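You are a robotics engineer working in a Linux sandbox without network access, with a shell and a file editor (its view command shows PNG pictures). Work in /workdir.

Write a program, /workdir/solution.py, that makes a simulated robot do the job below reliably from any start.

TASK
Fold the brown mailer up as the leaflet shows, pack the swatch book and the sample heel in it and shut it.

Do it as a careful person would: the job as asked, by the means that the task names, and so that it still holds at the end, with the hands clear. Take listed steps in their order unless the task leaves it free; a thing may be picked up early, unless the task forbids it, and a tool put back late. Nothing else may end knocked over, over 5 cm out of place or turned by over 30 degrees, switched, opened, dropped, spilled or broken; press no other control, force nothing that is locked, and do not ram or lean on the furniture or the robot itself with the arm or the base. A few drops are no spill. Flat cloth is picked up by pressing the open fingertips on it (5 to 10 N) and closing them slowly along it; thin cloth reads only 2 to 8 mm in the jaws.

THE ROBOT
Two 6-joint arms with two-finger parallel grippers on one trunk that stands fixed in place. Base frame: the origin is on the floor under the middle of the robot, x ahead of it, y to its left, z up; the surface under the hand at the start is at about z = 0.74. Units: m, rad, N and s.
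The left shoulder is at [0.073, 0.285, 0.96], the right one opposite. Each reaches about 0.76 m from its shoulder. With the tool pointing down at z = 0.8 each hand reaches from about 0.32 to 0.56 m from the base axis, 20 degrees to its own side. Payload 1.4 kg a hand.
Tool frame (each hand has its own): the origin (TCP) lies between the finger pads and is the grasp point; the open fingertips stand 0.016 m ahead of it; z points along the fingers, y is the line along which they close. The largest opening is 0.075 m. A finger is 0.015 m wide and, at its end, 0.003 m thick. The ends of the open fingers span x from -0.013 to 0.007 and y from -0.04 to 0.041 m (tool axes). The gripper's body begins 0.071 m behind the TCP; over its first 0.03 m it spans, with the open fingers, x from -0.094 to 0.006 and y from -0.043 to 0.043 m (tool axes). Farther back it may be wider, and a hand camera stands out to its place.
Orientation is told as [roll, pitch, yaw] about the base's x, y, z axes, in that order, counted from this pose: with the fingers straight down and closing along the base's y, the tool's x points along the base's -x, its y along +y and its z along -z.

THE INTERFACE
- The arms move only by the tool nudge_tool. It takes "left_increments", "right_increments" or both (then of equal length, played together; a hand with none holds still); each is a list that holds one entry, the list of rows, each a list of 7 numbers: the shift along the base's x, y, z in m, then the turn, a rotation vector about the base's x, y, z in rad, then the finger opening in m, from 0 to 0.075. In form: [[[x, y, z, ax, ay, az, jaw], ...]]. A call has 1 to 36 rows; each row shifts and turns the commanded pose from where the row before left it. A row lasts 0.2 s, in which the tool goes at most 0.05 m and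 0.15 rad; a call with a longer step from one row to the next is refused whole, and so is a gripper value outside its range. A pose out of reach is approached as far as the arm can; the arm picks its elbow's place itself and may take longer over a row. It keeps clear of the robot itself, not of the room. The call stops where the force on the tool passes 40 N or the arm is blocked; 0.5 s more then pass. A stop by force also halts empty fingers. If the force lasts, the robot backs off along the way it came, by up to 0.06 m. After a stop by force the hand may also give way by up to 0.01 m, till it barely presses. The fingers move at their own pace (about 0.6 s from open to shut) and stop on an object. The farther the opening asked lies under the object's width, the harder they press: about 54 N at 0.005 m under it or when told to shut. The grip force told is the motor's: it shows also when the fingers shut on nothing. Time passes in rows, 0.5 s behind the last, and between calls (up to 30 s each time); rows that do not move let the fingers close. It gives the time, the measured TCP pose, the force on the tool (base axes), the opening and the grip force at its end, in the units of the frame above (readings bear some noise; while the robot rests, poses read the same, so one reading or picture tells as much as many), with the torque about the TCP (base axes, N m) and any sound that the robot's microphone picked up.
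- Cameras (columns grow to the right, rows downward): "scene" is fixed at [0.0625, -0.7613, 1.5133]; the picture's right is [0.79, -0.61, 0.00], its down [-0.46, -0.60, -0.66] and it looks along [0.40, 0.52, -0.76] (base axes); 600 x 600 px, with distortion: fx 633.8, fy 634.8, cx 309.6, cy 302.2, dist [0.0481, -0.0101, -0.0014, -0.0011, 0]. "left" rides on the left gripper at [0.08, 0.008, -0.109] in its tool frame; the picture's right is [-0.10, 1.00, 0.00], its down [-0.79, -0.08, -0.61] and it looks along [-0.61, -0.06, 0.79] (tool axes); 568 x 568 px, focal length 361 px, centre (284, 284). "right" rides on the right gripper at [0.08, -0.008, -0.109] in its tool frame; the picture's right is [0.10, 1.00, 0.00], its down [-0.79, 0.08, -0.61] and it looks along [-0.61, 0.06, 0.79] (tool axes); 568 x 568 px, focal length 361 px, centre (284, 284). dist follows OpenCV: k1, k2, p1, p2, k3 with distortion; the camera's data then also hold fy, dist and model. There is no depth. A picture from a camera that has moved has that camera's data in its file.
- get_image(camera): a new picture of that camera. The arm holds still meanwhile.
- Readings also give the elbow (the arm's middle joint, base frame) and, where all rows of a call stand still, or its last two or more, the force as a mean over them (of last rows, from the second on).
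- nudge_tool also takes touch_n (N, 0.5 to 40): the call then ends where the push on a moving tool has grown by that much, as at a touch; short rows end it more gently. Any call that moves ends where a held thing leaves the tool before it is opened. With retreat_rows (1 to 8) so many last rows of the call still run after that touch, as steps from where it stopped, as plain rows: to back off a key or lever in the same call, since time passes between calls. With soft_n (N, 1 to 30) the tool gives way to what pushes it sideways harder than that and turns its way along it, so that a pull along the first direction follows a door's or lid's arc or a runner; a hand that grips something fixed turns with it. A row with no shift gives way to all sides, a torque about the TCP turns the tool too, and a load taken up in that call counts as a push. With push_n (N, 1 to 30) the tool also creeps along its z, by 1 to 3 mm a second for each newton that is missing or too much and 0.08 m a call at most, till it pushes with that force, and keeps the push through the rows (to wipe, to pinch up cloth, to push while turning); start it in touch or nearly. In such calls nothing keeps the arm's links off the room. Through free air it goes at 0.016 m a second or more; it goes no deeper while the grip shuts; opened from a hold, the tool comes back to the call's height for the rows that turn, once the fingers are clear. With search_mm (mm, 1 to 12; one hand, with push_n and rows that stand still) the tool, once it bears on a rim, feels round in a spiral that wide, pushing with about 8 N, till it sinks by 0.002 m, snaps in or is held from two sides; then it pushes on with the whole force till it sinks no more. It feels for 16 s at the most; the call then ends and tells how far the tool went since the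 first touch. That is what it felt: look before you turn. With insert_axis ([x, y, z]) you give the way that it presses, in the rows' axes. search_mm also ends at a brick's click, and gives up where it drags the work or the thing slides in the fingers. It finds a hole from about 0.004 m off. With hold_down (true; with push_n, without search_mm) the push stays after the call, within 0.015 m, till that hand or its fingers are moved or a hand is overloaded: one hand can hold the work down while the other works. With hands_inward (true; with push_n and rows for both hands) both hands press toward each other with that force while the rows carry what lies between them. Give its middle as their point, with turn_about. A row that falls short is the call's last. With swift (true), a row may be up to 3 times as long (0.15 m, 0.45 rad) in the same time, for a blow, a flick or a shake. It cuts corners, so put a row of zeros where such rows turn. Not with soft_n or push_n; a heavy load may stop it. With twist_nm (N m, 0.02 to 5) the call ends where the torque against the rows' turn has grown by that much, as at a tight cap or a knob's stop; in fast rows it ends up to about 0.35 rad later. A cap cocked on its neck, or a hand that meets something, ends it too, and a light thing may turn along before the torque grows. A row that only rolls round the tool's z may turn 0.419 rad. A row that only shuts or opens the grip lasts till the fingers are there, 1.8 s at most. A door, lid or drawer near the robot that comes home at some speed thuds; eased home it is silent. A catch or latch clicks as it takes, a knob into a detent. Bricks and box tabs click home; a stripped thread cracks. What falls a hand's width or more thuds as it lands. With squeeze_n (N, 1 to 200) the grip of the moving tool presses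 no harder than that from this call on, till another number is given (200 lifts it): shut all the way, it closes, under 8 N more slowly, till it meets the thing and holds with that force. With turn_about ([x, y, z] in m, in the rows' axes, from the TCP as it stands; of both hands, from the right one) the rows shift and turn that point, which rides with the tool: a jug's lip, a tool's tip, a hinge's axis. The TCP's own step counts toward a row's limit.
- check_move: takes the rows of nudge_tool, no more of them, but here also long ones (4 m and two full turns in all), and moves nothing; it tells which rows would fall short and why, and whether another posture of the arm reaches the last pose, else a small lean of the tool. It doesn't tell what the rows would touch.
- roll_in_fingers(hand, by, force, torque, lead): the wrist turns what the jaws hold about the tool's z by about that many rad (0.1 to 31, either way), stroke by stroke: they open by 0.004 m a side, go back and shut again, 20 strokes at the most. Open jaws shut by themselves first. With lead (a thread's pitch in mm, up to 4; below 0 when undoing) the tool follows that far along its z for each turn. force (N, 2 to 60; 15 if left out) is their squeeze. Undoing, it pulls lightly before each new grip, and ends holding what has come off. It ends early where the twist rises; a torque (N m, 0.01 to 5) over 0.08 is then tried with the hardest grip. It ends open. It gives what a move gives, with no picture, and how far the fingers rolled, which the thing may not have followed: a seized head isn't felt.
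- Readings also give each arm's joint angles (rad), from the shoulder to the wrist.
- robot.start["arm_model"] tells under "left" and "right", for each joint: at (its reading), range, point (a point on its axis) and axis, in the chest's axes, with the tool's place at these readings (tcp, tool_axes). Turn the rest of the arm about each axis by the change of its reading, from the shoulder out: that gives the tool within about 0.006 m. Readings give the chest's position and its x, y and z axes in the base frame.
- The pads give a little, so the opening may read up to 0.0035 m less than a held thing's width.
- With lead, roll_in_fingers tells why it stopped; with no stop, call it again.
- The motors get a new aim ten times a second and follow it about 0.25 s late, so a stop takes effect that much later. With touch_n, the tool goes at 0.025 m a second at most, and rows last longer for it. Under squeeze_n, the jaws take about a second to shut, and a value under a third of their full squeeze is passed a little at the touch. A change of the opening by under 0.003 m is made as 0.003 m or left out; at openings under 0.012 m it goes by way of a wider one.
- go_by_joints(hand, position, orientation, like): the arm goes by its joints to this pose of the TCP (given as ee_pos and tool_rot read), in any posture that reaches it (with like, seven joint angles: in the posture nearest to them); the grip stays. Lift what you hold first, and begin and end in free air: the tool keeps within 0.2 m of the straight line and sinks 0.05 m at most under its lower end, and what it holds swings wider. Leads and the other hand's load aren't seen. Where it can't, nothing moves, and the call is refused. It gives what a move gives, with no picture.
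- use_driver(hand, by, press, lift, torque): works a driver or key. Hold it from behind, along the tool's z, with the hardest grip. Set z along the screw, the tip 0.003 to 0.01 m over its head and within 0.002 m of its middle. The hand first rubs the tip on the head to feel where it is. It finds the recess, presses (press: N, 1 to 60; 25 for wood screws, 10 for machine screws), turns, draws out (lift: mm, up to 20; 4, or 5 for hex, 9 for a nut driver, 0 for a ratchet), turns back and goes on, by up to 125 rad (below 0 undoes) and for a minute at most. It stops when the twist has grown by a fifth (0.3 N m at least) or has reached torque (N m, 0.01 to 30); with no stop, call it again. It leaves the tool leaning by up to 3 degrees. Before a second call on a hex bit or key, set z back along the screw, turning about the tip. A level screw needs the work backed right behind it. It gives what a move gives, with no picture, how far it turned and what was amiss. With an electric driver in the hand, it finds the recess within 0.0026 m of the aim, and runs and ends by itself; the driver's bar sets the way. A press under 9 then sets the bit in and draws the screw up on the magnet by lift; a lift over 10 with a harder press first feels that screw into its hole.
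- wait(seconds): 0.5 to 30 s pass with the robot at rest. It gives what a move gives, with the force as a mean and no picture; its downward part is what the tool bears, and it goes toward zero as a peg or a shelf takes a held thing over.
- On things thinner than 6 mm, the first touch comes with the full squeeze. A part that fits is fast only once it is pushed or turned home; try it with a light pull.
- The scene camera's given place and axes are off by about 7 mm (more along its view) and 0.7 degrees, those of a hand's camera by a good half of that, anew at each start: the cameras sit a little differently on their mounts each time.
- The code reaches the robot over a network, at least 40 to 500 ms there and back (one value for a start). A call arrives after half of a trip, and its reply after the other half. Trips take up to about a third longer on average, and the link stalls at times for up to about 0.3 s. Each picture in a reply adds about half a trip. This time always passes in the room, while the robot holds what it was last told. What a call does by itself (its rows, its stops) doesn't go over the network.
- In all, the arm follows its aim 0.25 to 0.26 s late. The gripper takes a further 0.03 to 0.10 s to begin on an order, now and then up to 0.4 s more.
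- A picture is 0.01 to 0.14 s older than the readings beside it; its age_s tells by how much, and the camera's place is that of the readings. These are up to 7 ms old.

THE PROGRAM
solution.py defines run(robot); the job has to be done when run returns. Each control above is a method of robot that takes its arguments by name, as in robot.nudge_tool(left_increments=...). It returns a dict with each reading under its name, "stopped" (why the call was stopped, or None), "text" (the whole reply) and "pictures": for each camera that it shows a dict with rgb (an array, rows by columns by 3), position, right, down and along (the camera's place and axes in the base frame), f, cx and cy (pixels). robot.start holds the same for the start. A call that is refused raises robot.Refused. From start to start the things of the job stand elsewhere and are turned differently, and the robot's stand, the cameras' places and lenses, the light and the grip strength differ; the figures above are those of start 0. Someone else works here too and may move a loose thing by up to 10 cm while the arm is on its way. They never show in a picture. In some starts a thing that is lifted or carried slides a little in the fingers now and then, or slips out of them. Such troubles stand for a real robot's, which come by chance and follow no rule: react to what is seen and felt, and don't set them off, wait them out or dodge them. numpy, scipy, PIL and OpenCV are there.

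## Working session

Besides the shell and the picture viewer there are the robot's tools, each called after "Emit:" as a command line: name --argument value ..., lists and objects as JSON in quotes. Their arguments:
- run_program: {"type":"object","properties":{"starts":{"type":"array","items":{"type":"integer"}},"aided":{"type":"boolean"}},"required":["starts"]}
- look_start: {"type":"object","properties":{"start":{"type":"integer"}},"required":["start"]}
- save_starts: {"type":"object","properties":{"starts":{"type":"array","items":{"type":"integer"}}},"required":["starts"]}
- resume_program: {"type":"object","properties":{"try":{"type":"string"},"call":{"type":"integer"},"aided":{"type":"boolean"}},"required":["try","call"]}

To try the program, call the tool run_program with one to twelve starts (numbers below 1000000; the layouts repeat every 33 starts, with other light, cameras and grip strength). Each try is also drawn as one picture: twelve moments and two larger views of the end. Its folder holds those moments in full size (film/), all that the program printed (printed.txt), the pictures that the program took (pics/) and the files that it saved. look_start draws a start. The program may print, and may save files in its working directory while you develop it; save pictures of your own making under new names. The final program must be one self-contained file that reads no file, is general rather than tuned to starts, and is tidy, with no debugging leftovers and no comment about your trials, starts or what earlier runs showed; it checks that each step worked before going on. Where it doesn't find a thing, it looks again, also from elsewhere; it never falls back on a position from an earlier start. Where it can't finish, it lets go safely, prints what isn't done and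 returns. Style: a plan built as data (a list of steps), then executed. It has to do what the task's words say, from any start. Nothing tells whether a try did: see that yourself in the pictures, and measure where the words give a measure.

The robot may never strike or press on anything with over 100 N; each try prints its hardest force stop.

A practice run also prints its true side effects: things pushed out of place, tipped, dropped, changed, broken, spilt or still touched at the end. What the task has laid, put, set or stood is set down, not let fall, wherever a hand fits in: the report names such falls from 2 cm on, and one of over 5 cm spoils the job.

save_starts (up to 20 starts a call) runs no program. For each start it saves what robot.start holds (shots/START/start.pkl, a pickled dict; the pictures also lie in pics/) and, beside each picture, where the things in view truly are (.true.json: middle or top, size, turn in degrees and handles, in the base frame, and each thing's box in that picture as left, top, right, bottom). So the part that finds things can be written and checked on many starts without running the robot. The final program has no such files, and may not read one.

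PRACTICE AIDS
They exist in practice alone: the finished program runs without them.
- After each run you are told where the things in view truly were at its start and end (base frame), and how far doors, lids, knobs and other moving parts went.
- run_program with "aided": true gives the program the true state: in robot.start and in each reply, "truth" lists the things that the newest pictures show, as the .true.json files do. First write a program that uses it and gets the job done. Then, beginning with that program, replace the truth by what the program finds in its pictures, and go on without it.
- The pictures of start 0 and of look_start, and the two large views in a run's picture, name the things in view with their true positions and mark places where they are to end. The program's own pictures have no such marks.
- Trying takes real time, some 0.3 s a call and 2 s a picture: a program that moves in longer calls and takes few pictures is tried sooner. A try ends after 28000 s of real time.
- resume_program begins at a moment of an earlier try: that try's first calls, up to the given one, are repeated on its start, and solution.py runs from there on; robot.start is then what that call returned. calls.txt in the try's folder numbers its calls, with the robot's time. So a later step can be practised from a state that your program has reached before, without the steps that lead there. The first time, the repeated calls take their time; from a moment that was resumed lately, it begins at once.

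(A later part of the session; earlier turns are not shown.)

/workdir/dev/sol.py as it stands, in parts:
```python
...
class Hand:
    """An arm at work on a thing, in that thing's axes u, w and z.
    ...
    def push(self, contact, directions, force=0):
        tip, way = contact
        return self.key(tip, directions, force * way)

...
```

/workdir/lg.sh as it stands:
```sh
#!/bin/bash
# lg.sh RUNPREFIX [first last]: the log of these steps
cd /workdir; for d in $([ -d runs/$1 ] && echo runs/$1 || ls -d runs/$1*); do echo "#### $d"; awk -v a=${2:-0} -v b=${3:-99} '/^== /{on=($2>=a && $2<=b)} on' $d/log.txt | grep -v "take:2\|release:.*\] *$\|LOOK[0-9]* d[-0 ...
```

Emit:
run_program --starts '[0,2,4,14,18,21,23,31]' --aided true

```text
start 0: the program ran to its end; ended at 634 s after 239 calls; force stops 1, the hardest at 40 N; side effects: none; picture: runs/094_start0/film.png
truly, at the start (base frame, m): brown mailer middle [0.33, -0.109, 0.741], turned -84.0 degrees; swatch book middle [0.415, 0.182, 0.748], turned -70.0 degrees; brown mailer inside top [0.334, -0.109, 0.743], turned -84.0 degrees; sample heel middle [0.379, -0.516, 0.748], turned 25.0 degrees; brown mailer left outer wall middle [0.315, 0.025, 0.741], turned to 0.0 degrees (shut 90.0, open 0.0); brown mailer left wall top middle [0.311, 0.059, 0.741], turned to 0.0 degrees (shut 90.0, open 0.0); brown mailer left front ear middle [0.222, 0.008, 0.741], turned to -0.0 degrees (shut 90.0, open 0.0); brown mailer left inner wall middle [0.307, 0.094, 0.741], turned to 0.0 degrees (shut 90.0, open 0.0); brown mailer left back ear middle [0.409, 0.029, 0.741], turned to 0.0 degrees (shut 90.0, open 0.0); brown mailer front wall middle [0.235, -0.12, 0.741], turned to 0.0 degrees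 (shut 90.0, open 0.0); brown mailer right wall top middle [0.349, -0.278, 0.741], turned to 0.0 degrees (shut 90.0, open 0.0); brown mailer right inner wall middle [0.353, -0.312, 0.741], turned to 0.0 degrees (shut 90.0, open 0.0); brown mailer back wall middle [0.425, -0.099, 0.741], turned to -0.0 degrees (shut 90.0, open 0.0); brown mailer right outer wall middle [0.345, -0.243, 0.741], turned to 0.0 degrees (shut 90.0, open 0.0); brown mailer right front ear middle [0.251, -0.248, 0.741], turned to -0.0 degrees (shut 90.0, open 0.0); brown mailer right back ear middle [0.438, -0.227, 0.741], turned to 0.0 degrees (shut 90.0, open 0.0)
truly, at the end (base frame, m): brown mailer middle [0.404, 0.003, 0.742], turned -94.0 degrees; swatch book middle [0.404, 0.356, 0.748], turned 20.0 degrees; brown mailer inside top [0.408, 0.003, 0.743], turned -94.0 degrees; sample heel middle [0.379, -0.516, 0.748], turned 25.0 degrees; brown mailer left front ear middle [0.341, 0.137, 0.77], turned to -1.0 degrees (shut 90.0, open 0.0); brown mailer right inner wall middle [0.388, -0.201, 0.743], turned to 0.4 degrees (shut 90.0, open 0.0); brown mailer left inner wall middle [0.419, 0.207, 0.742], turned to 0.2 degrees (shut 90.0, open 0.0); brown mailer right wall top middle [0.391, -0.166, 0.742], turned to 0.3 degrees (shut 90.0, open 0.0); brown mailer left wall top middle [0.417, 0.172, 0.742], turned to -0.2 degrees (shut 90.0, open 0.0); brown mailer right front ear middle [0.321, -0.12, 0.77], turned to -1.1 degrees (shut 90.0, open 0.0); brown mailer right outer wall middle [0.394, -0.132, 0.742], turned to 0.5 degrees (shut 90.0, open 0.0); brown mailer left outer wall middle [0.414, 0.138, 0.742], turned to 0.0 degrees (shut 90.0, open 0.0); brown mailer right back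 ear middle [0.485, -0.132, 0.755], turned to -0.8 degrees (shut 90.0, open 0.0); brown mailer right lid wing middle [0.569, -0.124, 0.805], turned to 22.2 degrees (shut 90.0, open 0.0); brown mailer left back ear middle [0.504, 0.124, 0.755], turned to -0.2 degrees (shut 90.0, open 0.0); brown mailer left lid wing middle [0.59, 0.105, 0.797], turned to -1.2 degrees (shut 90.0, open 0.0)
truly, parts that move: brown mailer left outer wall turns from 90 (shut) to 0 (open) degrees: 0 at the start, 0 to 3 on the way, 0 at the end; brown mailer left wall top turns from 90 (shut) to 0 (open) degrees: 0 at the start, -0.2 to 0.3 on the way, -0.2 at the end; brown mailer left front ear turns from 90 (shut) to 0 (open) degrees: -0 at the start, -3.8 to 0.3 on the way, -1 at the end; brown mailer left inner wall turns from 90 (shut) to 0 (open) degrees: 0 at the start, 0 to 0.2 on the way, 0.2 at the end; brown mailer left back ear turns from 90 (shut) to 0 (open) degrees: 0 at the start, -0.2 to 0.1 on the way, -0.2 at the end; brown mailer front wall turns from 90 (shut) to 0 (open) degrees: 0 at the start, 0 to 136.5 on the way, 74 at the end; brown mailer right wall top turns from 90 (shut) to 0 (open) degrees: 0 at the start, 0 to 0.5 on the way, 0.3 at the end; brown mailer right inner wall turns from 90 (shut) to 0 (open) degrees: 0 at the start, 0 to 0.5 on the way, 0.4 at the end
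  STOP stopped in row 5 (left hand): the force on the tool passed its limit at 40 N (the readings are from after the stop); the commanded pose is now the measured one
  TROUBLE stopped in row 5 (left hand): the force on the tool passed its limit at 40 N (the readings are from after the stop); the commanded pose is now the measured one
  MISS 7 turn the mailer square to the robot
  MISS 9 fold the back wall up
  MISS 9 fold the back wall up
  MISS 9 fold the back wall up
  MISS 9 fold the back wall up
FAILED fold the back wall up it didn't come out right
END #239 back=27 front=74 rw=22

start 2: the program ran to its end; ended at 463 s after 198 calls; force stops 0; side effects: none; picture: runs/094_start2/film.png
truly, at the start (base frame, m): brown mailer middle [0.347, -0.077, 0.741], turned -68.0 degrees; swatch book middle [0.409, 0.19, 0.748], turned -15.0 degrees; brown mailer inside top [0.351, -0.076, 0.743], turned -68.0 degrees; sample heel middle [0.323, -0.499, 0.748], turned 23.0 degrees; brown mailer right front ear middle [0.309, -0.232, 0.741], turned to -0.0 degrees (shut 90.0, open 0.0); brown mailer right wall top middle [0.412, -0.235, 0.741], turned to 0.0 degrees (shut 90.0, open 0.0); brown mailer right outer wall middle [0.398, -0.202, 0.741], turned to 0.0 degrees (shut 90.0, open 0.0); brown mailer right inner wall middle [0.425, -0.266, 0.741], turned to 0.0 degrees (shut 90.0, open 0.0); brown mailer left outer wall middle [0.296, 0.048, 0.741], turned to 0.0 degrees (shut 90.0, open 0.0); brown mailer left front ear middle [0.211, 0.006, 0.741], turned to -0.0 degrees (shut 90.0, open 0.0); brown mailer left wall top middle [0.283, 0.08, 0.741], turned to 0.0 degrees (shut 90.0, open 0.0); brown mailer left inner wall middle [0.27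, 0.111, 0.741], turned to 0.0 degrees (shut 90.0, open 0.0); brown mailer front wall middle [0.259, -0.114, 0.741], turned to 0.0 degrees (shut 90.0, open 0.0); brown mailer left back ear middle [0.385, 0.077, 0.741], turned to 0.0 degrees (shut 90.0, open 0.0); brown mailer right back ear middle [0.483, -0.161, 0.741], turned to 0.0 degrees (shut 90.0, open 0.0); brown mailer back wall middle [0.436, -0.041, 0.741], turned to -0.0 degrees (shut 90.0, open 0.0)
truly, at the end (base frame, m): brown mailer middle [0.38, -0.012, 0.741], turned -116.0 degrees; swatch book middle [0.401, 0.355, 0.748], turned 19.0 degrees; brown mailer inside top [0.384, -0.013, 0.743], turned -116.0 degrees; sample heel middle [0.323, -0.499, 0.748], turned 23.0 degrees; brown mailer left front ear middle [0.355, 0.145, 0.753], turned to 0.3 degrees (shut 90.0, open 0.0); brown mailer right back ear middle [0.408, -0.169, 0.742], turned to 0.0 degrees (shut 90.0, open 0.0); brown mailer right lid wing middle [0.505, -0.19, 0.761], turned to 56.7 degrees (shut 90.0, open 0.0); brown mailer right inner wall middle [0.29, -0.194, 0.742], turned to -0.0 degrees (shut 90.0, open 0.0); brown mailer right wall top middle [0.305, -0.164, 0.742], turned to 0.1 degrees (shut 90.0, open 0.0); brown mailer left inner wall middle [0.471, 0.171, 0.742], turned to -0.0 degrees (shut 90.0, open 0.0); brown mailer right outer wall middle [0.32, -0.132, 0.741], turned to -0.0 degrees (shut 90.0, open 0.0); brown mailer left wall top middle [0.456, 0.141, 0.742], turned to 0.1 degrees (shut 90.0, open 0.0); brown mailer left outer wall middle [0.44, 0.109, 0.742], turned to 0.0 degrees (shut 90.0, open 0.0); brown mailer right front ear middle [0.241, -0.086, 0.753], turned to 0.0 degrees (shut 90.0, open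 0.0); brown mailer back wall middle [0.466, -0.054, 0.741], turned to -0.0 degrees (shut 90.0, open 0.0); brown mailer front wall middle [0.297, 0.03, 0.753], turned to 22.1 degrees (shut 90.0, open 0.0)
truly, parts that move: brown mailer right front ear turns from 90 (shut) to 0 (open) degrees: -0 at the start, -1.3 to -0 on the way, 0 at the end; brown mailer right wall top turns from 90 (shut) to 0 (open) degrees: 0 at the start, 0 to 0.1 on the way, 0.1 at the end; brown mailer right outer wall turns from 90 (shut) to 0 (open) degrees: 0 at the start, 0 to 2.8 on the way, -0 at the end; brown mailer right inner wall turns from 90 (shut) to 0 (open) degrees: 0 at the start, 0 to 0 on the way, -0 at the end; brown mailer left outer wall turns from 90 (shut) to 0 (open) degrees: 0 at the start, 0 to 3 on the way, 0 at the end; brown mailer left front ear turns from 90 (shut) to 0 (open) degrees: -0 at the start, -0 to 0.3 on the way, 0.3 at the end; brown mailer left wall top turns from 90 (shut) to 0 (open) degrees: 0 at the start, 0 to 0.2 on the way, 0.1 at the end; brown mailer left inner wall turns from 90 (shut) to 0 (open) degrees: 0 at the start, 0 to 0 on the way, -0 at the end
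  MISS 4 pry the right lid wing up
  MISS 6 break the back wall's crease
  MISS 6 break the back wall's crease
  MISS 6 break the back wall's crease
  MISS 6 break the back wall's crease
FAILED break the back wall's crease it didn't come out right
END #198 front=22 rw=57

start 4: the program ran to its end; ended at 387 s after 190 calls; force stops 1, the hardest at 40 N; side effects: none; picture: runs/094_start4/film.png
truly, at the start (base frame, m): brown mailer middle [0.454, -0.177, 0.741], turned -54.0 degrees; swatch book middle [0.528, 0.163, 0.748], turned 100.0 degrees; brown mailer inside top [0.457, -0.175, 0.743], turned -54.0 degrees; sample heel middle [0.469, -0.51, 0.748], turned -14.0 degrees; brown mailer right front ear middle [0.452, -0.337, 0.741], turned to -0.0 degrees (shut 90.0, open 0.0); brown mailer front wall middle [0.376, -0.233, 0.741], turned to 0.0 degrees (shut 90.0, open 0.0); brown mailer left inner wall middle [0.335, -0.011, 0.741], turned to 0.0 degrees (shut 90.0, open 0.0)
truly, at the end (base frame, m): brown mailer middle [0.415, -0.011, 0.742], turned -118.0 degrees; swatch book middle [0.431, 0.355, 0.748], turned -160.0 degrees; brown mailer inside top [0.418, -0.013, 0.743], turned -118.0 degrees; sample heel middle [0.469, -0.51, 0.748], turned -14.0 degrees; brown mailer right inner wall middle [0.319, -0.192, 0.742], turned to 0.0 degrees (shut 90.0, open 0.0); brown mailer right back ear middle [0.438, -0.169, 0.742], turned to 0.2 degrees (shut 90.0, open 0.0); brown mailer right wall top middle [0.335, -0.161, 0.742], turned to 0.2 degrees (shut 90.0, open 0.0); brown mailer left front ear middle [0.391, 0.146, 0.742], turned to 0.0 degrees (shut 90.0, open 0.0); brown mailer right outer wall middle [0.352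, -0.131, 0.742], turned to 0.4 degrees (shut 90.0, open 0.0); brown mailer right lid wing middle [0.532, -0.197, 0.758], turned to 43.4 degrees (shut 90.0, open 0.0); brown mailer left inner wall middle [0.51, 0.169, 0.743], turned to 0.0 degrees (shut 90.0, open 0.0); brown mailer left wall top middle [0.494, 0.139, 0.742], turned to 0.4 degrees (shut 90.0, open 0.0); brown mailer left outer wall middle [0.478, 0.108, 0.742], turned to 0.4 degrees (shut 90.0, open 0.0); brown mailer right front ear middle [0.271, -0.081, 0.742], turned to 0.0 degrees (shut 90.0, open 0.0); brown mailer back wall middle [0.499, -0.056, 0.742], turned to -0.3 degrees (shut 90.0, open 0.0); brown mailer front wall middle [0.33, 0.033, 0.742], turned to 0.1 degrees (shut 90.0, open 0.0)
truly, parts that move: brown mailer right front ear turns from 90 (shut) to 0 (open) degrees: -0 at the start, -0 to -0 on the way, 0 at the end; brown mailer front wall turns from 90 (shut) to 0 (open) degrees: 0 at the start, 0 to 3.4 on the way, 0.1 at the end; brown mailer left inner wall turns from 90 (shut) to 0 (open) degrees: 0 at the start, 0 to 0 on the way, 0 at the end; brown mailer right outer wall turns from 90 (shut) to 0 (open) degrees: 0 at the start, 0 to 0.8 on the way, 0.4 at the end; brown mailer right wall top turns from 90 (shut) to 0 (open) degrees: 0 at the start, 0 to 0.2 on the way, 0.2 at the end; brown mailer right inner wall turns from 90 (shut) to 0 (open) degrees: 0 at the start, 0 to 0 on the way, 0 at the end; brown mailer left front ear turns from 90 (shut) to 0 (open) degrees: -0 at the start, -0 to -0 on the way, 0 at the end; brown mailer left outer wall turns from 90 (shut) to 0 (open) degrees: 0 at the start, 0 to 0.9 on the way, 0.4 at the end
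  STOP stopped in row 17 (right hand): the force on the tool passed its limit at 40 N (the readings are from after the stop); the commanded pose is now the measured one
  TROUBLE stopped in row 17 (right hand): the force on the tool passed its limit at 40 N (the readings are from after the stop); the commanded pose is now the measured on
  MISS 3 slide the blank within reach of both hands
  MISS 5 break the front wall's crease
  MISS 5 break the front wall's crease
  MISS 5 break the front wall's crease
  MISS 5 break the front wall's crease
FAILED break the front wall's crease it didn't come out right
END #190 rw=43

start 14: the program ran to its end; ended at 204 s after 147 calls; force stops 0; side effects: none; picture: runs/094_start14/film.png
truly, at the start (base frame, m): brown mailer middle [0.399, 0.0, 0.741], turned -50.0 degrees; swatch book middle [0.244, 0.287, 0.748], turned -24.0 degrees; brown mailer inside top [0.403, 0.003, 0.743], turned -50.0 degrees; sample heel middle [0.654, -0.276, 0.748], turned 49.0 degrees; brown mailer left wall top middle [0.29, 0.13, 0.741], turned to 0.0 degrees (shut 90.0, open 0.0); brown mailer left inner wall middle [0.268, 0.156, 0.741], turned to 0.0 degrees (shut 90.0, open 0.0); brown mailer left outer wall middle [0.312, 0.104, 0.741], turned to 0.0 degrees (shut 90.0, open 0.0); brown mailer left back ear middle [0.389, 0.159, 0.741], turned to 0.0 degrees (shut 90.0, open 0.0); brown mailer left front ear middle [0.245, 0.038, 0.741], turned to -0.0 degrees (shut 90.0, open 0.0); brown mailer left lid wing middle [0.471, 0.212, 0.741], turned to 0.0 degrees (shut 90.0, open 0.0); brown mailer back wall middle [0.473, 0.062, 0.741], turned to -0.0 degrees (shut 90.0, open 0.0); brown mailer front wall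 middle [0.327, -0.061, 0.741], turned to 0.0 degrees (shut 90.0, open 0.0); brown mailer lid middle [0.544, 0.123, 0.741], turned to 0.0 degrees (shut 90.0, open 0.0); brown mailer right outer wall middle [0.486, -0.103, 0.741], turned to 0.0 degrees (shut 90.0, open 0.0); brown mailer right back ear middle [0.554, -0.037, 0.741], turned to 0.0 degrees (shut 90.0, open 0.0); brown mailer tuck flap middle [0.613, 0.181, 0.741], turned to -0.0 degrees (shut 90.0, open 0.0)
truly, at the end (base frame, m): brown mailer middle [0.399, 0.0, 0.741], turned -50.0 degrees; swatch book middle [0.445, 0.421, 0.748], turned 20.0 degrees; brown mailer inside top [0.403, 0.003, 0.743], turned -50.0 degrees; sample heel middle [0.652, -0.251, 0.748], turned 28.0 degrees; brown mailer right front ear middle [0.41, -0.159, 0.741], turned to -0.0 degrees (shut 90.0, open 0.0); brown mailer left back ear middle [0.389, 0.159, 0.741], turned to 0.0 degrees (shut 90.0, open 0.0); brown mailer left lid wing middle [0.471, 0.212, 0.741], turned to 0.0 degrees (shut 90.0, open 0.0); brown mailer left inner wall middle [0.268, 0.156, 0.741], turned to 0.0 degrees (shut 90.0, open 0.0); brown mailer left wall top middle [0.29, 0.13, 0.741], turned to 0.0 degrees (shut 90.0, open 0.0); brown mailer left outer wall middle [0.312, 0.104, 0.741], turned to 0.0 degrees (shut 90.0, open 0.0); brown mailer right wall top middle [0.509, -0.129, 0.741], turned to 0.0 degrees (shut 90.0, open 0.0); brown mailer right outer wall middle [0.486, -0.103, 0.741], turned to 0.0 degrees (shut 90.0, open 0.0); brown mailer right inner wall middle [0.531, -0.156, 0.741], turned to 0.0 degrees (shut 90.0, open 0.0); brown mailer front wall middle [0.327, -0.061, 0.741], turned to 0.0 degrees (shut 90.0, open 0.0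); brown mailer back wall middle [0.473, 0.062, 0.741], turned to -0.0 degrees (shut 90.0, open 0.0); brown mailer lid middle [0.544, 0.123, 0.741], turned to 0.0 degrees (shut 90.0, open 0.0)
truly, parts that move: brown mailer left wall top turns from 90 (shut) to 0 (open) degrees: 0 at the start, 0 to 0 on the way, 0 at the end; brown mailer left inner wall turns from 90 (shut) to 0 (open) degrees: 0 at the start, 0 to 0 on the way, 0 at the end; brown mailer left outer wall turns from 90 (shut) to 0 (open) degrees: 0 at the start, 0 to 0 on the way, 0 at the end; brown mailer left back ear turns from 90 (shut) to 0 (open) degrees: 0 at the start, 0 to 0 on the way, 0 at the end; brown mailer left front ear turns from 90 (shut) to 0 (open) degrees: -0 at the start, -0 to -0 on the way, -0 at the end; brown mailer left lid wing turns from 90 (shut) to 0 (open) degrees: 0 at the start, 0 to 0 on the way, 0 at the end; brown mailer back wall turns from 90 (shut) to 0 (open) degrees: -0 at the start, -0 to -0 on the way, -0 at the end; brown mailer front wall turns from 90 (shut) to 0 (open) degrees: 0 at the start, 0 to 0 on the way, 0 at the end
  STOP None short by 0.018 m and 0.07 rad; no clear posture reaches the last pose from here; it does with the tool turned by [-0.07, 0.244, -0.035] rad about the base axe
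  TROUBLE the sample heel isn't in the fingers
  MISS 2 set the sample heel aside
  TROUBLE the sample heel isn't in the fingers
  MISS 2 set the sample heel aside
  TROUBLE the sample heel isn't in the fingers
  MISS 2 set the sample heel aside
  TROUBLE the sample heel isn't in the fingers
  MISS 2 set the sample heel aside
FAILED set the sample heel aside the sample heel isn't in the fingers
END #147

start 18: the program ran to its end; ended at 327 s after 160 calls; force stops 0; side effects: none; picture: runs/094_start18/film.png
truly, at the start (base frame, m): brown mailer middle [0.321, -0.091, 0.741], turned -74.0 degrees; swatch book middle [0.328, 0.269, 0.748], turned -176.0 degrees; brown mailer inside top [0.325, -0.09, 0.743], turned -74.0 degrees; sample heel middle [0.285, -0.443, 0.748], turned -5.0 degrees; brown mailer right front ear middle [0.266, -0.241, 0.741], turned to -0.0 degrees (shut 90.0, open 0.0); brown mailer right wall top middle [0.367, -0.254, 0.741], turned to 0.0 degrees (shut 90.0, open 0.0); brown mailer right outer wall middle [0.358, -0.221, 0.741], turned to 0.0 degrees (shut 90.0, open 0.0); brown mailer right inner wall middle [0.377, -0.287, 0.741], turned to 0.0 degrees (shut 90.0, open 0.0); brown mailer left wall top middle [0.274, 0.072, 0.741], turned to 0.0 degrees (shut 90.0, open 0.0); brown mailer left outer wall middle [0.284, 0.039, 0.741], turned to 0.0 degrees (shut 90.0, open 0.0); brown mailer left inner wall middle [0.265, 0.105, 0.741], turned to 0.0 degrees (shut 90.0, open 0.0); brown mailer left front ear middle [0.195, 0.007, 0.741], turned to -0.0 degrees (shut 90.0, open 0.0); brown mailer left back ear middle [0.376, 0.059, 0.741], turned to 0.0 degrees (shut 90.0, open 0.0); brown mailer front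 wall middle [0.229, -0.117, 0.741], turned to 0.0 degrees (shut 90.0, open 0.0); brown mailer right back ear middle [0.447, -0.189, 0.741], turned to 0.0 degrees (shut 90.0, open 0.0); brown mailer back wall middle [0.413, -0.065, 0.741], turned to -0.0 degrees (shut 90.0, open 0.0)
truly, at the end (base frame, m): brown mailer middle [0.321, -0.065, 0.742], turned -84.0 degrees; swatch book middle [0.391, 0.357, 0.748], turned -160.0 degrees; brown mailer inside top [0.325, -0.064, 0.743], turned -84.0 degrees; sample heel middle [0.285, -0.443, 0.748], turned -5.0 degrees; brown mailer right wall top middle [0.337, -0.234, 0.742], turned to 0.1 degrees (shut 90.0, open 0.0); brown mailer right inner wall middle [0.34, -0.268, 0.742], turned to 0.0 degrees (shut 90.0, open 0.0); brown mailer right outer wall middle [0.334, -0.199, 0.742], turned to -0.0 degrees (shut 90.0, open 0.0); brown mailer right back ear middle [0.427, -0.184, 0.742], turned to 0.0 degrees (shut 90.0, open 0.0); brown mailer right front ear middle [0.239, -0.202, 0.742], turned to -0.0 degrees (shut 90.0, open 0.0); brown mailer left inner wall middle [0.301, 0.138, 0.742], turned to 0.1 degrees (shut 90.0, open 0.0); brown mailer left wall top middle [0.304, 0.104, 0.742], turned to -0.1 degrees (shut 90.0, open 0.0); orange t-shirt middle [0.583, 0.393, 0.784], its own corners (two of the hem, then the upper outer ends) [[0.575, 0.487, 0.744], [0.602, 0.383, 0.742], [0.454, 0.474, 0.752], [0.642, 0.462, 0.741]], the middle of its top edge [0.551, 0.283, 0.744], 12% lying open; brown mailer right lid wing middle [0.522, -0.161, 0.742], turned to 0.0 degrees (shut 90.0, open 0.0); brown mailer back wall middle [0.416, -0.055, 0.742], turned to -0.0 degrees (shut 90.0, open 0.0); brown mailer left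 back ear middle [0.402, 0.072, 0.742], turned to 0.0 degrees (shut 90.0, open 0.0); brown mailer front wall middle [0.226, -0.074, 0.742], turned to 0.0 degrees (shut 90.0, open 0.0)
truly, parts that move: brown mailer right front ear turns from 90 (shut) to 0 (open) degrees: -0 at the start, -0 to -0 on the way, -0 at the end; brown mailer right wall top turns from 90 (shut) to 0 (open) degrees: 0 at the start, 0 to 0.1 on the way, 0.1 at the end; brown mailer right outer wall turns from 90 (shut) to 0 (open) degrees: 0 at the start, 0 to 0 on the way, -0 at the end; brown mailer right inner wall turns from 90 (shut) to 0 (open) degrees: 0 at the start, 0 to 0 on the way, 0 at the end; brown mailer left wall top turns from 90 (shut) to 0 (open) degrees: 0 at the start, -0.1 to 0.1 on the way, -0.1 at the end; brown mailer left outer wall turns from 90 (shut) to 0 (open) degrees: 0 at the start, 0 to 0 on the way, 0 at the end; brown mailer left inner wall turns from 90 (shut) to 0 (open) degrees: 0 at the start, 0 to 0.1 on the way, 0.1 at the end; brown mailer left front ear turns from 90 (shut) to 0 (open) degrees: -0 at the start, -0 to -0 on the way, 0 at the end
  STOP stopped in row 6 (left hand): the held thing left the tool; the commanded pose is now the measured one
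  TROUBLE the swatch book isn't in the fingers
  MISS 1 set the swatch book aside
  STOP None row 8 (row 8: the arm would meet the robot's body; short by 0.007 m and 0.035 rad)
  TROUBLE the arm can't get there
  STOP None row 1 (row 1: the arm would meet the robot's body; short by 0.014 m and 0.0 rad)
  STOP None row 1 (row 1: the arm would meet the robot's body; short by 0.014 m and 0.0 rad)
  MISS 3 slide the blank within reach of both hands
  TROUBLE something holds a hand back
  MISS 3 slide the blank within reach of both hands
  TROUBLE something holds a hand back
  STOP None row 5 (row 5: the arm would meet the robot's body; short by 0.005 m and 0.017 rad)
  MISS 3 slide the blank within reach of both hands
  TROUBLE something holds a hand back
  MISS 3 slide the blank within reach of both hands
FAILED slide the blank within reach of both hands something holds a hand back
END #160

start 21: the program ran to its end; ended at 1170 s after 607 calls; force stops 0; side effects: none; picture: runs/094_start21/film.png
truly, at the start (base frame, m): brown mailer middle [0.474, -0.17, 0.741], turned -1.0 degrees; swatch book middle [0.416, 0.236, 0.748], turned 35.0 degrees; brown mailer inside top [0.474, -0.166, 0.743], turned -1.0 degrees; sample heel middle [0.412, -0.467, 0.748], turned -31.0 degrees; brown mailer left lid wing middle [0.362, 0.023, 0.741], turned to 0.0 degrees (shut 90.0, open 0.0); brown mailer left back ear middle [0.347, -0.073, 0.741], turned to 0.0 degrees (shut 90.0, open 0.0); brown mailer left inner wall middle [0.27, -0.166, 0.741], turned to 0.0 degrees (shut 90.0, open 0.0); brown mailer lid middle [0.478, 0.019, 0.741], turned to 0.0 degrees (shut 90.0, open 0.0); brown mailer left wall top middle [0.304, -0.167, 0.741], turned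 to 0.0 degrees (shut 90.0, open 0.0); brown mailer tuck flap middle [0.479, 0.11, 0.741], turned to -0.0 degrees (shut 90.0, open 0.0); brown mailer left outer wall middle [0.339, -0.167, 0.741], turned to -0.0 degrees (shut 90.0, open 0.0); brown mailer back wall middle [0.476, -0.074, 0.741], turned to -0.0 degrees (shut 90.0, open 0.0); brown mailer left front ear middle [0.344, -0.262, 0.741], turned to -0.0 degrees (shut 90.0, open 0.0); brown mailer right lid wing middle [0.593, 0.018, 0.741], turned to 0.0 degrees (shut 90.0, open 0.0); brown mailer right back ear middle [0.604, -0.078, 0.741], turned to 0.0 degrees (shut 90.0, open 0.0); brown mailer front wall middle [0.472, -0.265, 0.741], turned to 0.0 degrees (shut 90.0, open 0.0)
truly, at the end (base frame, m): brown mailer middle [0.464, 0.008, 0.741], turned -88.0 degrees; swatch book middle [0.465, 0.045, 0.751], turned 2.0 degrees; brown mailer inside top [0.468, 0.008, 0.743], turned -88.0 degrees; sample heel middle [0.466, -0.022, 0.751], turned 0.0 degrees; brown mailer left lid wing middle [0.51, 0.126, 0.867], turned to -0.1 degrees (shut 90.0, open 0.0); brown mailer right lid wing middle [0.516, -0.105, 0.866], turned to 7.8 degrees (shut 90.0, open 0.0); brown mailer left wall top middle [0.459, 0.108, 0.805], turned to 90.3 degrees (shut 90.0, open 0.0); brown mailer right wall top middle [0.468, -0.092, 0.804], turned to 91.2 degrees (shut 90.0, open 0.0); brown mailer tuck flap middle [0.479, 0.009, 0.941], turned to 48.1 degrees (shut 90.0, open 0.0); brown mailer left outer wall middle [0.459, 0.111, 0.773], turned to 89.6 degrees (shut 90.0, open 0.0); brown mailer left inner wall middle [0.459, 0.104, 0.773], turned to 89.0 degrees (shut 90.0, open 0.0); brown mailer right outer wall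 middle [0.468, -0.095, 0.773], turned to 89.6 degrees (shut 90.0, open 0.0); brown mailer right inner wall middle [0.468, -0.088, 0.773], turned to 88.2 degrees (shut 90.0, open 0.0); brown mailer lid middle [0.515, 0.01, 0.866], turned to 10.2 degrees (shut 90.0, open 0.0); brown mailer front wall middle [0.399, 0.005, 0.773], turned to 89.6 degrees (shut 90.0, open 0.0); brown mailer back wall middle [0.527, 0.011, 0.773], turned to 90.8 degrees (shut 90.0, open 0.0)
truly, parts that move: brown mailer left lid wing turns from 90 (shut) to 0 (open) degrees: 0 at the start, -3.7 to 13.8 on the way, -0.1 at the end; brown mailer left back ear turns from 90 (shut) to 0 (open) degrees: 0 at the start, -66.6 to 150.4 on the way, 89.6 at the end; brown mailer left inner wall turns from 90 (shut) to 0 (open) degrees: 0 at the start, 0 to 110.6 on the way, 89 at the end; brown mailer lid turns from 90 (shut) to 0 (open) degrees: 0 at the start, -7.2 to 25.3 on the way, 10.2 at the end; brown mailer left wall top turns from 90 (shut) to 0 (open) degrees: 0 at the start, -0.2 to 97.7 on the way, 90.3 at the end; brown mailer tuck flap turns from 90 (shut) to 0 (open) degrees: -0 at the start, -0 to 99.2 on the way, 48.1 at the end; brown mailer left outer wall turns from 90 (shut) to 0 (open) degrees: -0 at the start, -0 to 90.4 on the way, 89.6 at the end; brown mailer back wall turns from 90 (shut) to 0 (open) degrees: -0 at the start, -0.4 to 158.6 on the way, 90.8 at the end
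  STOP stopped in row 1 (left hand): the held thing left the tool; the commanded pose is now the measured one
  TROUBLE something holds a hand back
  MISS 19 roll the right side wall over
  TROUBLE something holds a hand back
  MISS 19 roll the right side wall over
  STOP stopped in row 5 (right hand): the held thing left the tool; the commanded pose is now the measured one
  MISS 24 fold the left lid wing
  MISS 24 fold the left lid wing
  MISS 24 fold the left lid wing
  MISS 24 fold the left lid wing
FAILED fold the left lid wing it didn't come out right
END #607 back=91 flap=48 front=90 lbe=90 lfe=90 li=89 lo=90 lt=90 lid=10 rbe=90 rfe=90 ri=88 ro=90 rt=91 rw=8

start 23: the program ran to its end; ended at 218 s after 126 calls; force stops 0; side effects: none; picture: runs/094_start23/film.png
truly, at the start (base frame, m): brown mailer middle [0.294, -0.025, 0.741], turned -78.0 degrees; swatch book middle [0.347, 0.318, 0.748], turned 147.0 degrees; brown mailer inside top [0.297, -0.024, 0.743], turned -78.0 degrees; sample heel middle [0.297, -0.39, 0.748], turned -9.0 degrees; brown mailer right outer wall middle [0.321, -0.157, 0.741], turned to 0.0 degrees (shut 90.0, open 0.0); brown mailer right wall top middle [0.328, -0.191, 0.741], turned to 0.0 degrees (shut 90.0, open 0.0); brown mailer left back ear middle [0.359, 0.121, 0.741], turned to 0.0 degrees (shut 90.0, open 0.0); brown mailer left outer wall middle [0.266, 0.108, 0.741], turned to 0.0 degrees (shut 90.0, open 0.0); brown mailer right inner wall middle [0.335, -0.224, 0.741], turned to 0.0 degrees (shut 90.0, open 0.0); brown mailer right front ear middle [0.228, -0.17, 0.741], turned to -0.0 degrees (shut 90.0, open 0.0); brown mailer left wall top middle [0.259, 0.142, 0.741], turned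 to 0.0 degrees (shut 90.0, open 0.0); brown mailer right back ear middle [0.412, -0.131, 0.741], turned to 0.0 degrees (shut 90.0, open 0.0); brown mailer back wall middle [0.387, -0.005, 0.741], turned to -0.0 degrees (shut 90.0, open 0.0); brown mailer left inner wall middle [0.252, 0.175, 0.741], turned to 0.0 degrees (shut 90.0, open 0.0); brown mailer left lid wing middle [0.457, 0.128, 0.741], turned to 0.0 degrees (shut 90.0, open 0.0); brown mailer left front ear middle [0.175, 0.082, 0.741], turned to -0.0 degrees (shut 90.0, open 0.0)
truly, at the end (base frame, m): brown mailer middle [0.294, -0.025, 0.741], turned -78.0 degrees; swatch book middle [0.393, 0.384, 0.748], turned -160.0 degrees; brown mailer inside top [0.297, -0.024, 0.743], turned -78.0 degrees; sample heel middle [0.297, -0.39, 0.748], turned -9.0 degrees; brown mailer right inner wall middle [0.335, -0.224, 0.741], turned to 0.0 degrees (shut 90.0, open 0.0); brown mailer right wall top middle [0.328, -0.191, 0.741], turned to 0.0 degrees (shut 90.0, open 0.0); brown mailer right back ear middle [0.412, -0.131, 0.741], turned to 0.0 degrees (shut 90.0, open 0.0); brown mailer right outer wall middle [0.321, -0.157, 0.741], turned to 0.0 degrees (shut 90.0, open 0.0); brown mailer left back ear middle [0.359, 0.121, 0.741], turned to 0.0 degrees (shut 90.0, open 0.0); brown mailer left lid wing middle [0.457, 0.128, 0.741], turned to 0.0 degrees (shut 90.0, open 0.0); brown mailer left inner wall middle [0.252, 0.175, 0.741], turned to 0.0 degrees (shut 90.0, open 0.0); brown mailer right lid wing middle [0.504, -0.099, 0.741], turned to 0.0 degrees (shut 90.0, open 0.0); brown mailer left wall top middle [0.259, 0.142, 0.741], turned to 0.0 degrees (shut 90.0, open 0.0); brown mailer right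 front ear middle [0.228, -0.17, 0.741], turned to -0.0 degrees (shut 90.0, open 0.0); brown mailer left outer wall middle [0.266, 0.108, 0.741], turned to 0.0 degrees (shut 90.0, open 0.0); brown mailer back wall middle [0.387, -0.005, 0.741], turned to -0.0 degrees (shut 90.0, open 0.0)
truly, parts that move: brown mailer right outer wall turns from 90 (shut) to 0 (open) degrees: 0 at the start, 0 to 0 on the way, 0 at the end; brown mailer right wall top turns from 90 (shut) to 0 (open) degrees: 0 at the start, 0 to 0 on the way, 0 at the end; brown mailer left back ear turns from 90 (shut) to 0 (open) degrees: 0 at the start, 0 to 0 on the way, 0 at the end; brown mailer left outer wall turns from 90 (shut) to 0 (open) degrees: 0 at the start, 0 to 0 on the way, 0 at the end; brown mailer right inner wall turns from 90 (shut) to 0 (open) degrees: 0 at the start, 0 to 0 on the way, 0 at the end; brown mailer right front ear turns from 90 (shut) to 0 (open) degrees: -0 at the start, -0 to -0 on the way, -0 at the end; brown mailer left wall top turns from 90 (shut) to 0 (open) degrees: 0 at the start, 0 to 0 on the way, 0 at the end; brown mailer right back ear turns from 90 (shut) to 0 (open) degrees: 0 at the start, 0 to 0 on the way, 0 at the end
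  STOP None row 1 (row 1: the arm would meet the robot's body; short by 0.008 m and 0.0 rad)
  TROUBLE the arm can't get there
  MISS 3 slide the blank within reach of both hands
  STOP None row 1 (row 1: the arm would meet the robot's body; short by 0.005 m and 0.0 rad)
  TROUBLE the arm can't get there
  MISS 3 slide the blank within reach of both hands
  STOP None row 1 (row 1: the arm would meet the robot's body; short by 0.007 m and 0.0 rad)
  TROUBLE the arm can't get there
  MISS 3 slide the blank within reach of both hands
  STOP None row 1 (row 1: the arm would meet the robot's body; short by 0.006 m and 0.0 rad)
  TROUBLE the arm can't get there
  MISS 3 slide the blank within reach of both hands
FAILED slide the blank within reach of both hands the arm can't get there
END #126

start 31: the program ran to its end; ended at 999 s after 534 calls; force stops 0; side effects: none; picture: runs/094_start31/film.png
truly, at the start (base frame, m): brown mailer middle [0.447, -0.149, 0.741], turned -121.0 degrees; swatch book middle [0.454, 0.182, 0.748], turned 172.0 degrees; brown mailer inside top [0.451, -0.151, 0.743], turned -121.0 degrees; sample heel middle [0.445, -0.501, 0.748], turned -12.0 degrees; brown mailer right front ear middle [0.301, -0.211, 0.741], turned to -0.0 degrees (shut 90.0, open 0.0); brown mailer right wall top middle [0.36, -0.295, 0.741], turned to 0.0 degrees (shut 90.0, open 0.0); brown mailer right outer wall middle [0.378, -0.265, 0.741], turned to 0.0 degrees (shut 90.0, open 0.0); brown mailer right inner wall middle [0.343, -0.324, 0.741], turned to 0.0 degrees (shut 90.0, open 0.0); brown mailer front wall middle [0.365, -0.1, 0.741], turned to 0.0 degrees (shut 90.0, open 0.0); brown mailer right back ear middle [0.463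, -0.307, 0.741], turned to 0.0 degrees (shut 90.0, open 0.0); brown mailer back wall middle [0.529, -0.198, 0.741], turned to -0.0 degrees (shut 90.0, open 0.0); brown mailer right lid wing middle [0.552, -0.345, 0.741], turned to 0.0 degrees (shut 90.0, open 0.0); brown mailer left front ear middle [0.432, 0.01, 0.741], turned to -0.0 degrees (shut 90.0, open 0.0); brown mailer left outer wall middle [0.516, -0.033, 0.741], turned to 0.0 degrees (shut 90.0, open 0.0); brown mailer lid middle [0.61, -0.245, 0.741], turned to 0.0 degrees (shut 90.0, open 0.0); brown mailer left back ear middle [0.594, -0.086, 0.741], turned to 0.0 degrees (shut 90.0, open 0.0)
truly, at the end (base frame, m): brown mailer middle [0.473, 0.001, 0.741], turned -89.0 degrees; swatch book middle [0.471, 0.038, 0.751], turned -179.0 degrees; brown mailer inside top [0.477, 0.001, 0.743], turned -89.0 degrees; sample heel middle [0.474, -0.027, 0.751], turned 2.0 degrees; brown mailer left lid wing middle [0.522, 0.118, 0.867], turned to -0.1 degrees (shut 90.0, open 0.0); brown mailer right lid wing middle [0.522, -0.113, 0.866], turned to 10.3 degrees (shut 90.0, open 0.0); brown mailer left wall top middle [0.471, 0.101, 0.805], turned to 89.9 degrees (shut 90.0, open 0.0); brown mailer right wall top middle [0.475, -0.099, 0.804], turned to 91.8 degrees (shut 90.0, open 0.0); brown mailer tuck flap middle [0.488, 0.002, 0.94], turned to 51.8 degrees (shut 90.0, open 0.0); brown mailer left outer wall middle [0.471, 0.105, 0.773], turned to 89.6 degrees (shut 90.0, open 0.0); brown mailer right outer wall middle [0.475, -0.102, 0.773], turned to 89.6 degrees (shut 90.0, open 0.0); brown mailer left inner wall middle [0.471, 0.098, 0.773], turned to 89.4 degrees (shut 90.0, open 0.0); brown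 mailer right inner wall middle [0.475, -0.095, 0.773], turned to 87.5 degrees (shut 90.0, open 0.0); brown mailer left back ear middle [0.506, 0.102, 0.771], turned to 89.6 degrees (shut 90.0, open 0.0); brown mailer right back ear middle [0.51, -0.098, 0.771], turned to 89.6 degrees (shut 90.0, open 0.0); brown mailer lid middle [0.524, 0.002, 0.866], turned to 10.1 degrees (shut 90.0, open 0.0)
truly, parts that move: brown mailer right front ear turns from 90 (shut) to 0 (open) degrees: -0 at the start, -4.2 to 156.2 on the way, 89.6 at the end; brown mailer right wall top turns from 90 (shut) to 0 (open) degrees: 0 at the start, 0 to 99.1 on the way, 91.8 at the end; brown mailer right outer wall turns from 90 (shut) to 0 (open) degrees: 0 at the start, 0 to 90.5 on the way, 89.6 at the end; brown mailer right inner wall turns from 90 (shut) to 0 (open) degrees: 0 at the start, 0 to 108.3 on the way, 87.5 at the end; brown mailer front wall turns from 90 (shut) to 0 (open) degrees: 0 at the start, 0 to 136.7 on the way, 89.9 at the end; brown mailer right back ear turns from 90 (shut) to 0 (open) degrees: 0 at the start, -60.3 to 158.3 on the way, 89.6 at the end; brown mailer back wall turns from 90 (shut) to 0 (open) degrees: -0 at the start, -0.4 to 156.7 on the way, 90.8 at the end; brown mailer right lid wing turns from 90 (shut) to 0 (open) degrees: 0 at the start, -31.6 to 45.8 on the way, 10.3 at the end
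  MISS 24 fold the left lid wing
  MISS 24 fold the left lid wing
  MISS 24 fold the left lid wing
  MISS 24 fold the left lid wing
FAILED fold the left lid wing it didn't come out right
END #534 back=91 flap=52 front=90 lbe=90 lfe=90 li=89 lo=90 lt=90 lid=10 rbe=90 rfe=90 ri=88 ro=90 rt=92 rw=10
```

```bash
cd /workdir
./lg.sh 094_start31 23 24 | cut -c1-125 | head -32; ./lg.sh 094_start4 4 5 | cut -c1-125 | head -22;  ./lg.sh 094_start2 6 6 | cut -c1-125 | head -8; ./lg.sh 094_start0 9 9 | cut -c1-125 | head -8
```

```text
#### runs/094_start31
== 23 fold the right lid wing (#438, 824 s)
 #440 LOOK49 d2,3,0 rbe=96(90) 
 #442 fold_wing:8 r[94,132,127 e4,1,2] 
 #443 fold_wing:9 r[57,130,115 e-4,-4,-9] rw=14 lid=3
 #444 fold_wing:9 r[43,129,126 e2,-2,3] rw=22 lid=5 TILT2
 #445 fold_wing:9 r[36,125,125 e4,0,2] rw=29 lid=8 TILT2
 #446 fold_wing:9 r[32,117,126 e7,2,3] front=91 rw=36 lid=10 TILT2
 #447 fold_wing:9 r[37,104,129 e14,6,5 r1,-3,1] rw=31 lid=14 TILT2
 #448 fold_wing:9 r[41,85,132 e12,9,6] rw=16 lid=17 TILT2
 #449 fold_wing:9 r[47,62,129 e4,2,2]  TILT2
 #450 wait 6  TILT2
 #451 fold_wing:13 r[5,185,161 e3,-1,-7] front=89 back=91 rw=10 lid=7 book=470,37,752,180,0
 #454 LOOK50 d1,2,1 flap=63(56) rbe=96(90) rw=86(10) 
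== 24 fold the left lid wing (#454, 853 s)
 #461 LOOK51 d0,0,0 rbe=96(90) rw=86(10) 
 #462 take:3 r[-60,53,45 e4,-1,1 g55.1] 
 #463 take:4 r[-61,53,44 e3,-1,1 g2.6] @477,0,1 book=475,37,751,-179,0 heel=478,-28,751,2,0
 #464 take:7 r[-63,53,44 e9,-2,1 g2.6] book=475,36,752,180,0
 #465 take:8 r[-66,57,40 e6,2,-4 g2.6] 
 #467 LOOK52 d0,1,0 rbe=96(90) rw=86(10) 
 #469 fold_wing:8 l[90,135,129 e3,1,4] 
 #470 fold_wing:9 l[50,133,117 e-5,-1,-7] lid=10 lw=10
 #471 fold_wing:9 l[44,133,119 e4,2,-3] front=91 lw=11 book=474,36,754,180,3 heel=477,-29,755,1,3 TILT3
 #472 fold_wing:9 l[38,127,126 e6,1,4] lid=15 lw=13 TILT3
 #473 fold_wing:9 l[33,117,129 e8,2,7] lid=20 TILT3
 #474 fold_wing:9 l[31,100,133 e9,2,8] lid=23 lw=11 TILT3
 #475 fold_wing:9 l[35,80,133 e5,3,6] lw=14 flap=55 TILT3
 #476 fold_wing:9 l[45,61,126 e1,1,-1]  TILT2
 #477 wait 6 lw=12 TILT2
 #478 fold_wing:13 l[2,188,162 e2,2,-6] front=89 lid=9 lw=-0 book=473,36,752,-180,0 heel=476,-29,752,2,0
 #481 LOOK53 d0,0,0 lw=0(-0) rbe=96(90) rw=86(10) 
#### runs/094_start4
== 4 pry the right lid wing up (#98, 182 s)
 #103 take:3 l[165,30,-4 e-10,0,-7] Fl-1,1,24=24 
 #107 pry_up:11 r[199,167,0 e1,-2,0] 
 #108 pry_up:12 r[198,145,0 e0,-4,0] l[164,26,-4 e-10,-4,-7] Fl-1,5,24=24 
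 #109 pry_up:14 r[198,143,10 e0,-2,-8] rw=10
 #110 pry_up:14 r[198,139,25 e0,-3,-2] rw=26
 #111 pry_up:14 r[198,135,32 e0,-2,-1] rw=36
 #112 pry_up:14 r[199,118,48 e1,-16,10] rw=63
 #113 wait 1.5 
 #114 pry_up:18 r[197,170,63 e-1,0,-5] l[164,29,-5 e-10,-1,-8] rw=32
 #115 watch:4 Fl-2,2,25=25 
 #117 LOOK6 d3,3,0 rw=32(32) 
== 5 break the front wall's crease (#117, 221 s)
 #123 take:3 l[-87,33,3 e-2,3,0] 
 #127 reach_under_wing:3 r[205,130,8 e2,0,2] Fl0,0,23=22 
 #128 break_front_crease:7 r[203,92,54 e0,4,3] front=3 back=2 rw=97 TILT3
 #129 break_front_crease:8 r[42,86,251 e-5,-2,3] front=0 back=-0
 #130 break_front_crease:9 r[206,189,40 e2,-1,-3] rw=38
 #136 LOOK9 d3,2,0 front=7(0) 
  MISS 5 break the front wall's crease
== 5 break the front wall's crease (#136, 266 s)
#### runs/094_start2
== 6 break the back wall's crease (#133, 294 s)
 #138 take:3 l[-1,65,3 e-1,3,0] 
 #142 reach_under_wing:3 r[200,130,7 e-3,0,1] 
 #143 break_back_crease:2 r[196,81,55 e-1,1,10] ro=0 rw=104 @380,-13,-22
 #144 break_back_crease:4 r[58,77,135 e-18,-3,-6 r0,2,-3] rw=53
 #145 break_back_crease:5 r[180,186,73 e-4,-4,-1] 
 #148 LOOK13 d10,2,0 back=0(-0) 
#### runs/094_start0
== 9 fold the back wall up (#180, 400 s)
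 #186 take:3 l[19,204,-3 e-1,4,-6] 
 #191 fold_back:7 r[-28,76,6 e-57,24,-25 r6,12,0] back=25
 #192 fold_back:9 r[-28,76,6 e-57,24,-25 r7,12,0] 
 #193 fold_back:9 r[-28,76,6 e-57,24,-25 r7,12,0] 
 #194 fold_back:9 r[-28,76,6 e-57,24,-25 r7,12,0] 
 #195 fold_back:10 r[100,200,136 e0,0,-2] 
```

```bash
cd /workdir
awk '/^== 6/{on=1} /^== 8/{on=0} on' runs/094_start0/log.txt | grep -v "take\|release\|let_go" | cut -c1-135 | head -22; grep LOOK runs/094_start0/log.txt | tail -3; grep -B3 -m1 STOP runs/094_start4/log.txt | cut -c1-135; grep -B2 -A1 "holds a hand" runs/094_start21/log.txt | cut -c1-150;  grep -A5 "^== 2" runs/094_start14/log.txt | cut -c1-135 | head -6
```

```text
== 6 break the back wall's crease (#118, 260 s)
 #121 LOOK8 d-11,-5,0  
 #125 LOOK9 d-10,-5,1  
 #127 reach_under_wing:3 r[201,131,4 e-2,1,-2 g0.0] 
 #128 break_back_crease:2 r[205,89,43 e8,9,-2 g0.0] back=13 rw=40 lid=8 @388,-12,-22
 #129 break_back_crease:4 r[86,89,128 e11,9,-13 g0.0 r2,1,3] back=75 rw=28 lid=5 lw=-3 @380,-3,-27
 #130 break_back_crease:5 r[183,190,69 e-1,0,-5 g0.0] back=32 ro=0 rw=23 lid=0
 #133 LOOK10 d-10,-6,0 back=31(32) 
== 7 turn the mailer square to the robot (#133, 297 s)
  STOP stopped in row 5 (left hand): the force on the tool passed its limit at 40 N (the readings are from after the stop); the command
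 #137 slide:11 l[-29,129,7 e2,-2,4 g0.0] r[32,131,5 e1,-1,2 g0.0] lo=-0
  TROUBLE stopped in row 5 (left hand): the force on the tool passed its limit at 40 N (the readings are from after the stop); the comm
 #150 LOOK11 d-10,-5,0  
  MISS 7 turn the mailer square to the robot
== 7 turn the mailer square to the robot (#150, 332 s)
 #152 slide:11 l[-34,129,3 e-3,-3,0 g0.0] r[30,132,3 e-2,1,0 g0.0] 
 #153 slide:12 l[-68,116,2 e-1,-5,-1 g0.0] r[100,90,3 e-18,15,0 g0.0 r4,4,0] back=30 @398,2,-8
 #154 slide:13 l[-72,121,89 e-5,0,-4 g0.0] r[116,77,89 e-3,2,-4 g0.0] 
 #158 LOOK12 d-10,-5,0  
 #160 slide:11 l[-11,132,3 e-2,-2,0 g0.0] r[7,136,3 e-2,1,0 g0.0] 
 #161 slide:12 l[-22,130,1 e-4,-5,-2 g0.0] r[24,134,3 e-16,6,0 g0.0 r1,3,0] @404,4,-5
 #162 slide:13 l[-19,137,87 e-2,1,-6 g0.0] r[39,130,90 e-1,1,-3 g0.0] 
 #222 LOOK23 d-11,-5,0 back=25(26) lfe=5(-1) lbe=2(-0) rbe=0(-1) 
 #224 LOOK24 d-11,-5,0 lfe=5(-1) 
 #234 LOOK25 d-11,-6,0 back=26(26) lfe=6(-1) lbe=2(-0) rbe=0(-1) 
== 2 set the sample heel aside (#66, 118 s)
== 3 slide the blank within reach of both hands (#66, 118 s)
 #68 slide:11 l[34,131,4 e-2,1,1 g0.0] r[-36,127,3 e0,-4,0 g0.0] 
  STOP stopped in row 17 (right hand): the force on the tool passed its limit at 40 N (the readings are from after the stop); the comma
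 #369 roll_side_wall:33 r[-48,128,16 e-33,35,-36 g23.8 r6,8,1] l[-68,58,17 e-2,3,-5 g2.1] ro=87
 #370 roll_side_wall:35 r[17,131,17 e-19,47,5 g41.6 r8,5,2] Fl1,3,22=22 Fr-11,13,18=24 rbe=100 rfe=100 ro=91 rt=10 ri=14 @490,33,11
  TROUBLE something holds a hand back
 #371 let_go:8 r[13,140,15 e-4,9,-2 g43.0] rbe=90 rfe=94 rt=8
--
 #401 roll_side_wall:33 r[-50,127,16 e-35,34,-36 g26.2 r5,8,1] l[-71,56,16 e4,5,-5 g2.1] ro=90
 #402 roll_side_wall:35 r[23,121,24 e-13,37,12 g42.0 r6,4,1] rbe=101 front=86 rfe=96 rt=8 @503,44,13
  TROUBLE something holds a hand back
 #403 let_go:8 r[20,127,24 e-3,7,-1 g43.0] rbe=92 rfe=94
== 2 set the sample heel aside (#67, 115 s)
 #71 pick_up:8 r[-20,347,49 e0,0,5 g75.0] 
 #73 pick_up:13 r[-18,348,29 e0,-2,-2 g75.0] 
 #74 pick_up:13 r[-16,350,20 e0,-2,16 g74.8] 
 #75 pick_up:14 r[-9,364,20 e7,12,17 g0.0] heel=652,-270,748,42,0
 #76 pick_up:15 r[-19,355,19 e-2,4,1 g0.0] 
```

```bash
cd /workdir
cat > dev/fine.py <<'EOT'
"""patch: one call per key, so that the log shows every station"""
import sol
def move(self, *keys, **o):
    for i, k in enumerate(keys): self.body.move({self.arm: [k]}, **{**o, **({} if i == len(keys) - 1 else dict(hold=0))})
sol.Hand.move = move; sol.TRIES = 1
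EOT
./lg.sh 094_start21 17 19 | grep -v "take\|release\|pry_up:1[0-4]" | cut -c1-140 | head -24
```

```text
#### runs/094_start21
== 17 bend the right lid wing back (#323, 657 s)
 #330 LOOK39 d6,-4,-1 rfe=87(94) 
 #336 LOOK40 d5,-5,0 rfe=87(94) 
 #338 bend_wing_back:8 r[96,115,116 e-6,-1,0] lid=-7 back=85 rw=-31
 #339 bend_wing_back:9 r[12,174,158 e1,4,-3] Fl-1,0,22=22 back=88 rw=-6
 #340 watch:4 lid=-2
 #342 LOOK41 d5,-4,0 rfe=87(94) rw=-6(-6) 
== 18 pry the right inner wall up (#342, 693 s)
 #344 LOOK42 d5,-4,0 rfe=87(94) 
 #354 wait 1.5 
 #355 pry_up:18 r[-15,262,65 e-3,5,-5] rt=4 ri=12
 #358 LOOK43 d5,-5,0 rfe=87(94) rt=-4(4) ri=21(12) 
== 19 roll the right side wall over (#358, 720 s)
 #360 LOOK44 d5,-4,0 rfe=87(94) rt=-4(4) ri=20(12) 
 #362 roll:30 r[-18,217,14 e-3,5,-1] ro=3
 #363 roll:31 r[-26,101,86 e-5,3,-6 g40.3] ro=87 rt=10 ri=18
 #364 roll:33 r[-17,109,67 e-2,0,2 g37.4] ro=90 rt=9 ri=16
 #365 roll:33 r[-19,107,62 e-4,4,-1 g34.7] rt=14
 #366 roll:33 r[-18,107,61 e-3,7,-1 g29.7] rbe=92 rt=18 ri=19
 #367 roll:33 r[-43,124,13 e-28,27,-47 g26.6 r5,10,3] rbe=90 ro=72 rt=5 ri=12
 #368 roll:33 r[-46,133,8 e-31,38,-47 g23.4 r6,9,2] 
 #369 roll:33 r[-48,128,16 e-33,35,-36 g23.8 r6,8,1] ro=87
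 #370 roll:35 r[17,131,17 e-19,47,5 g41.6 r8,5,2] Fl1,3,22=22 Fr-11,13,18=24 rbe=100 rfe=100 ro=91 rt=10 ri=14 @490,33,11
```

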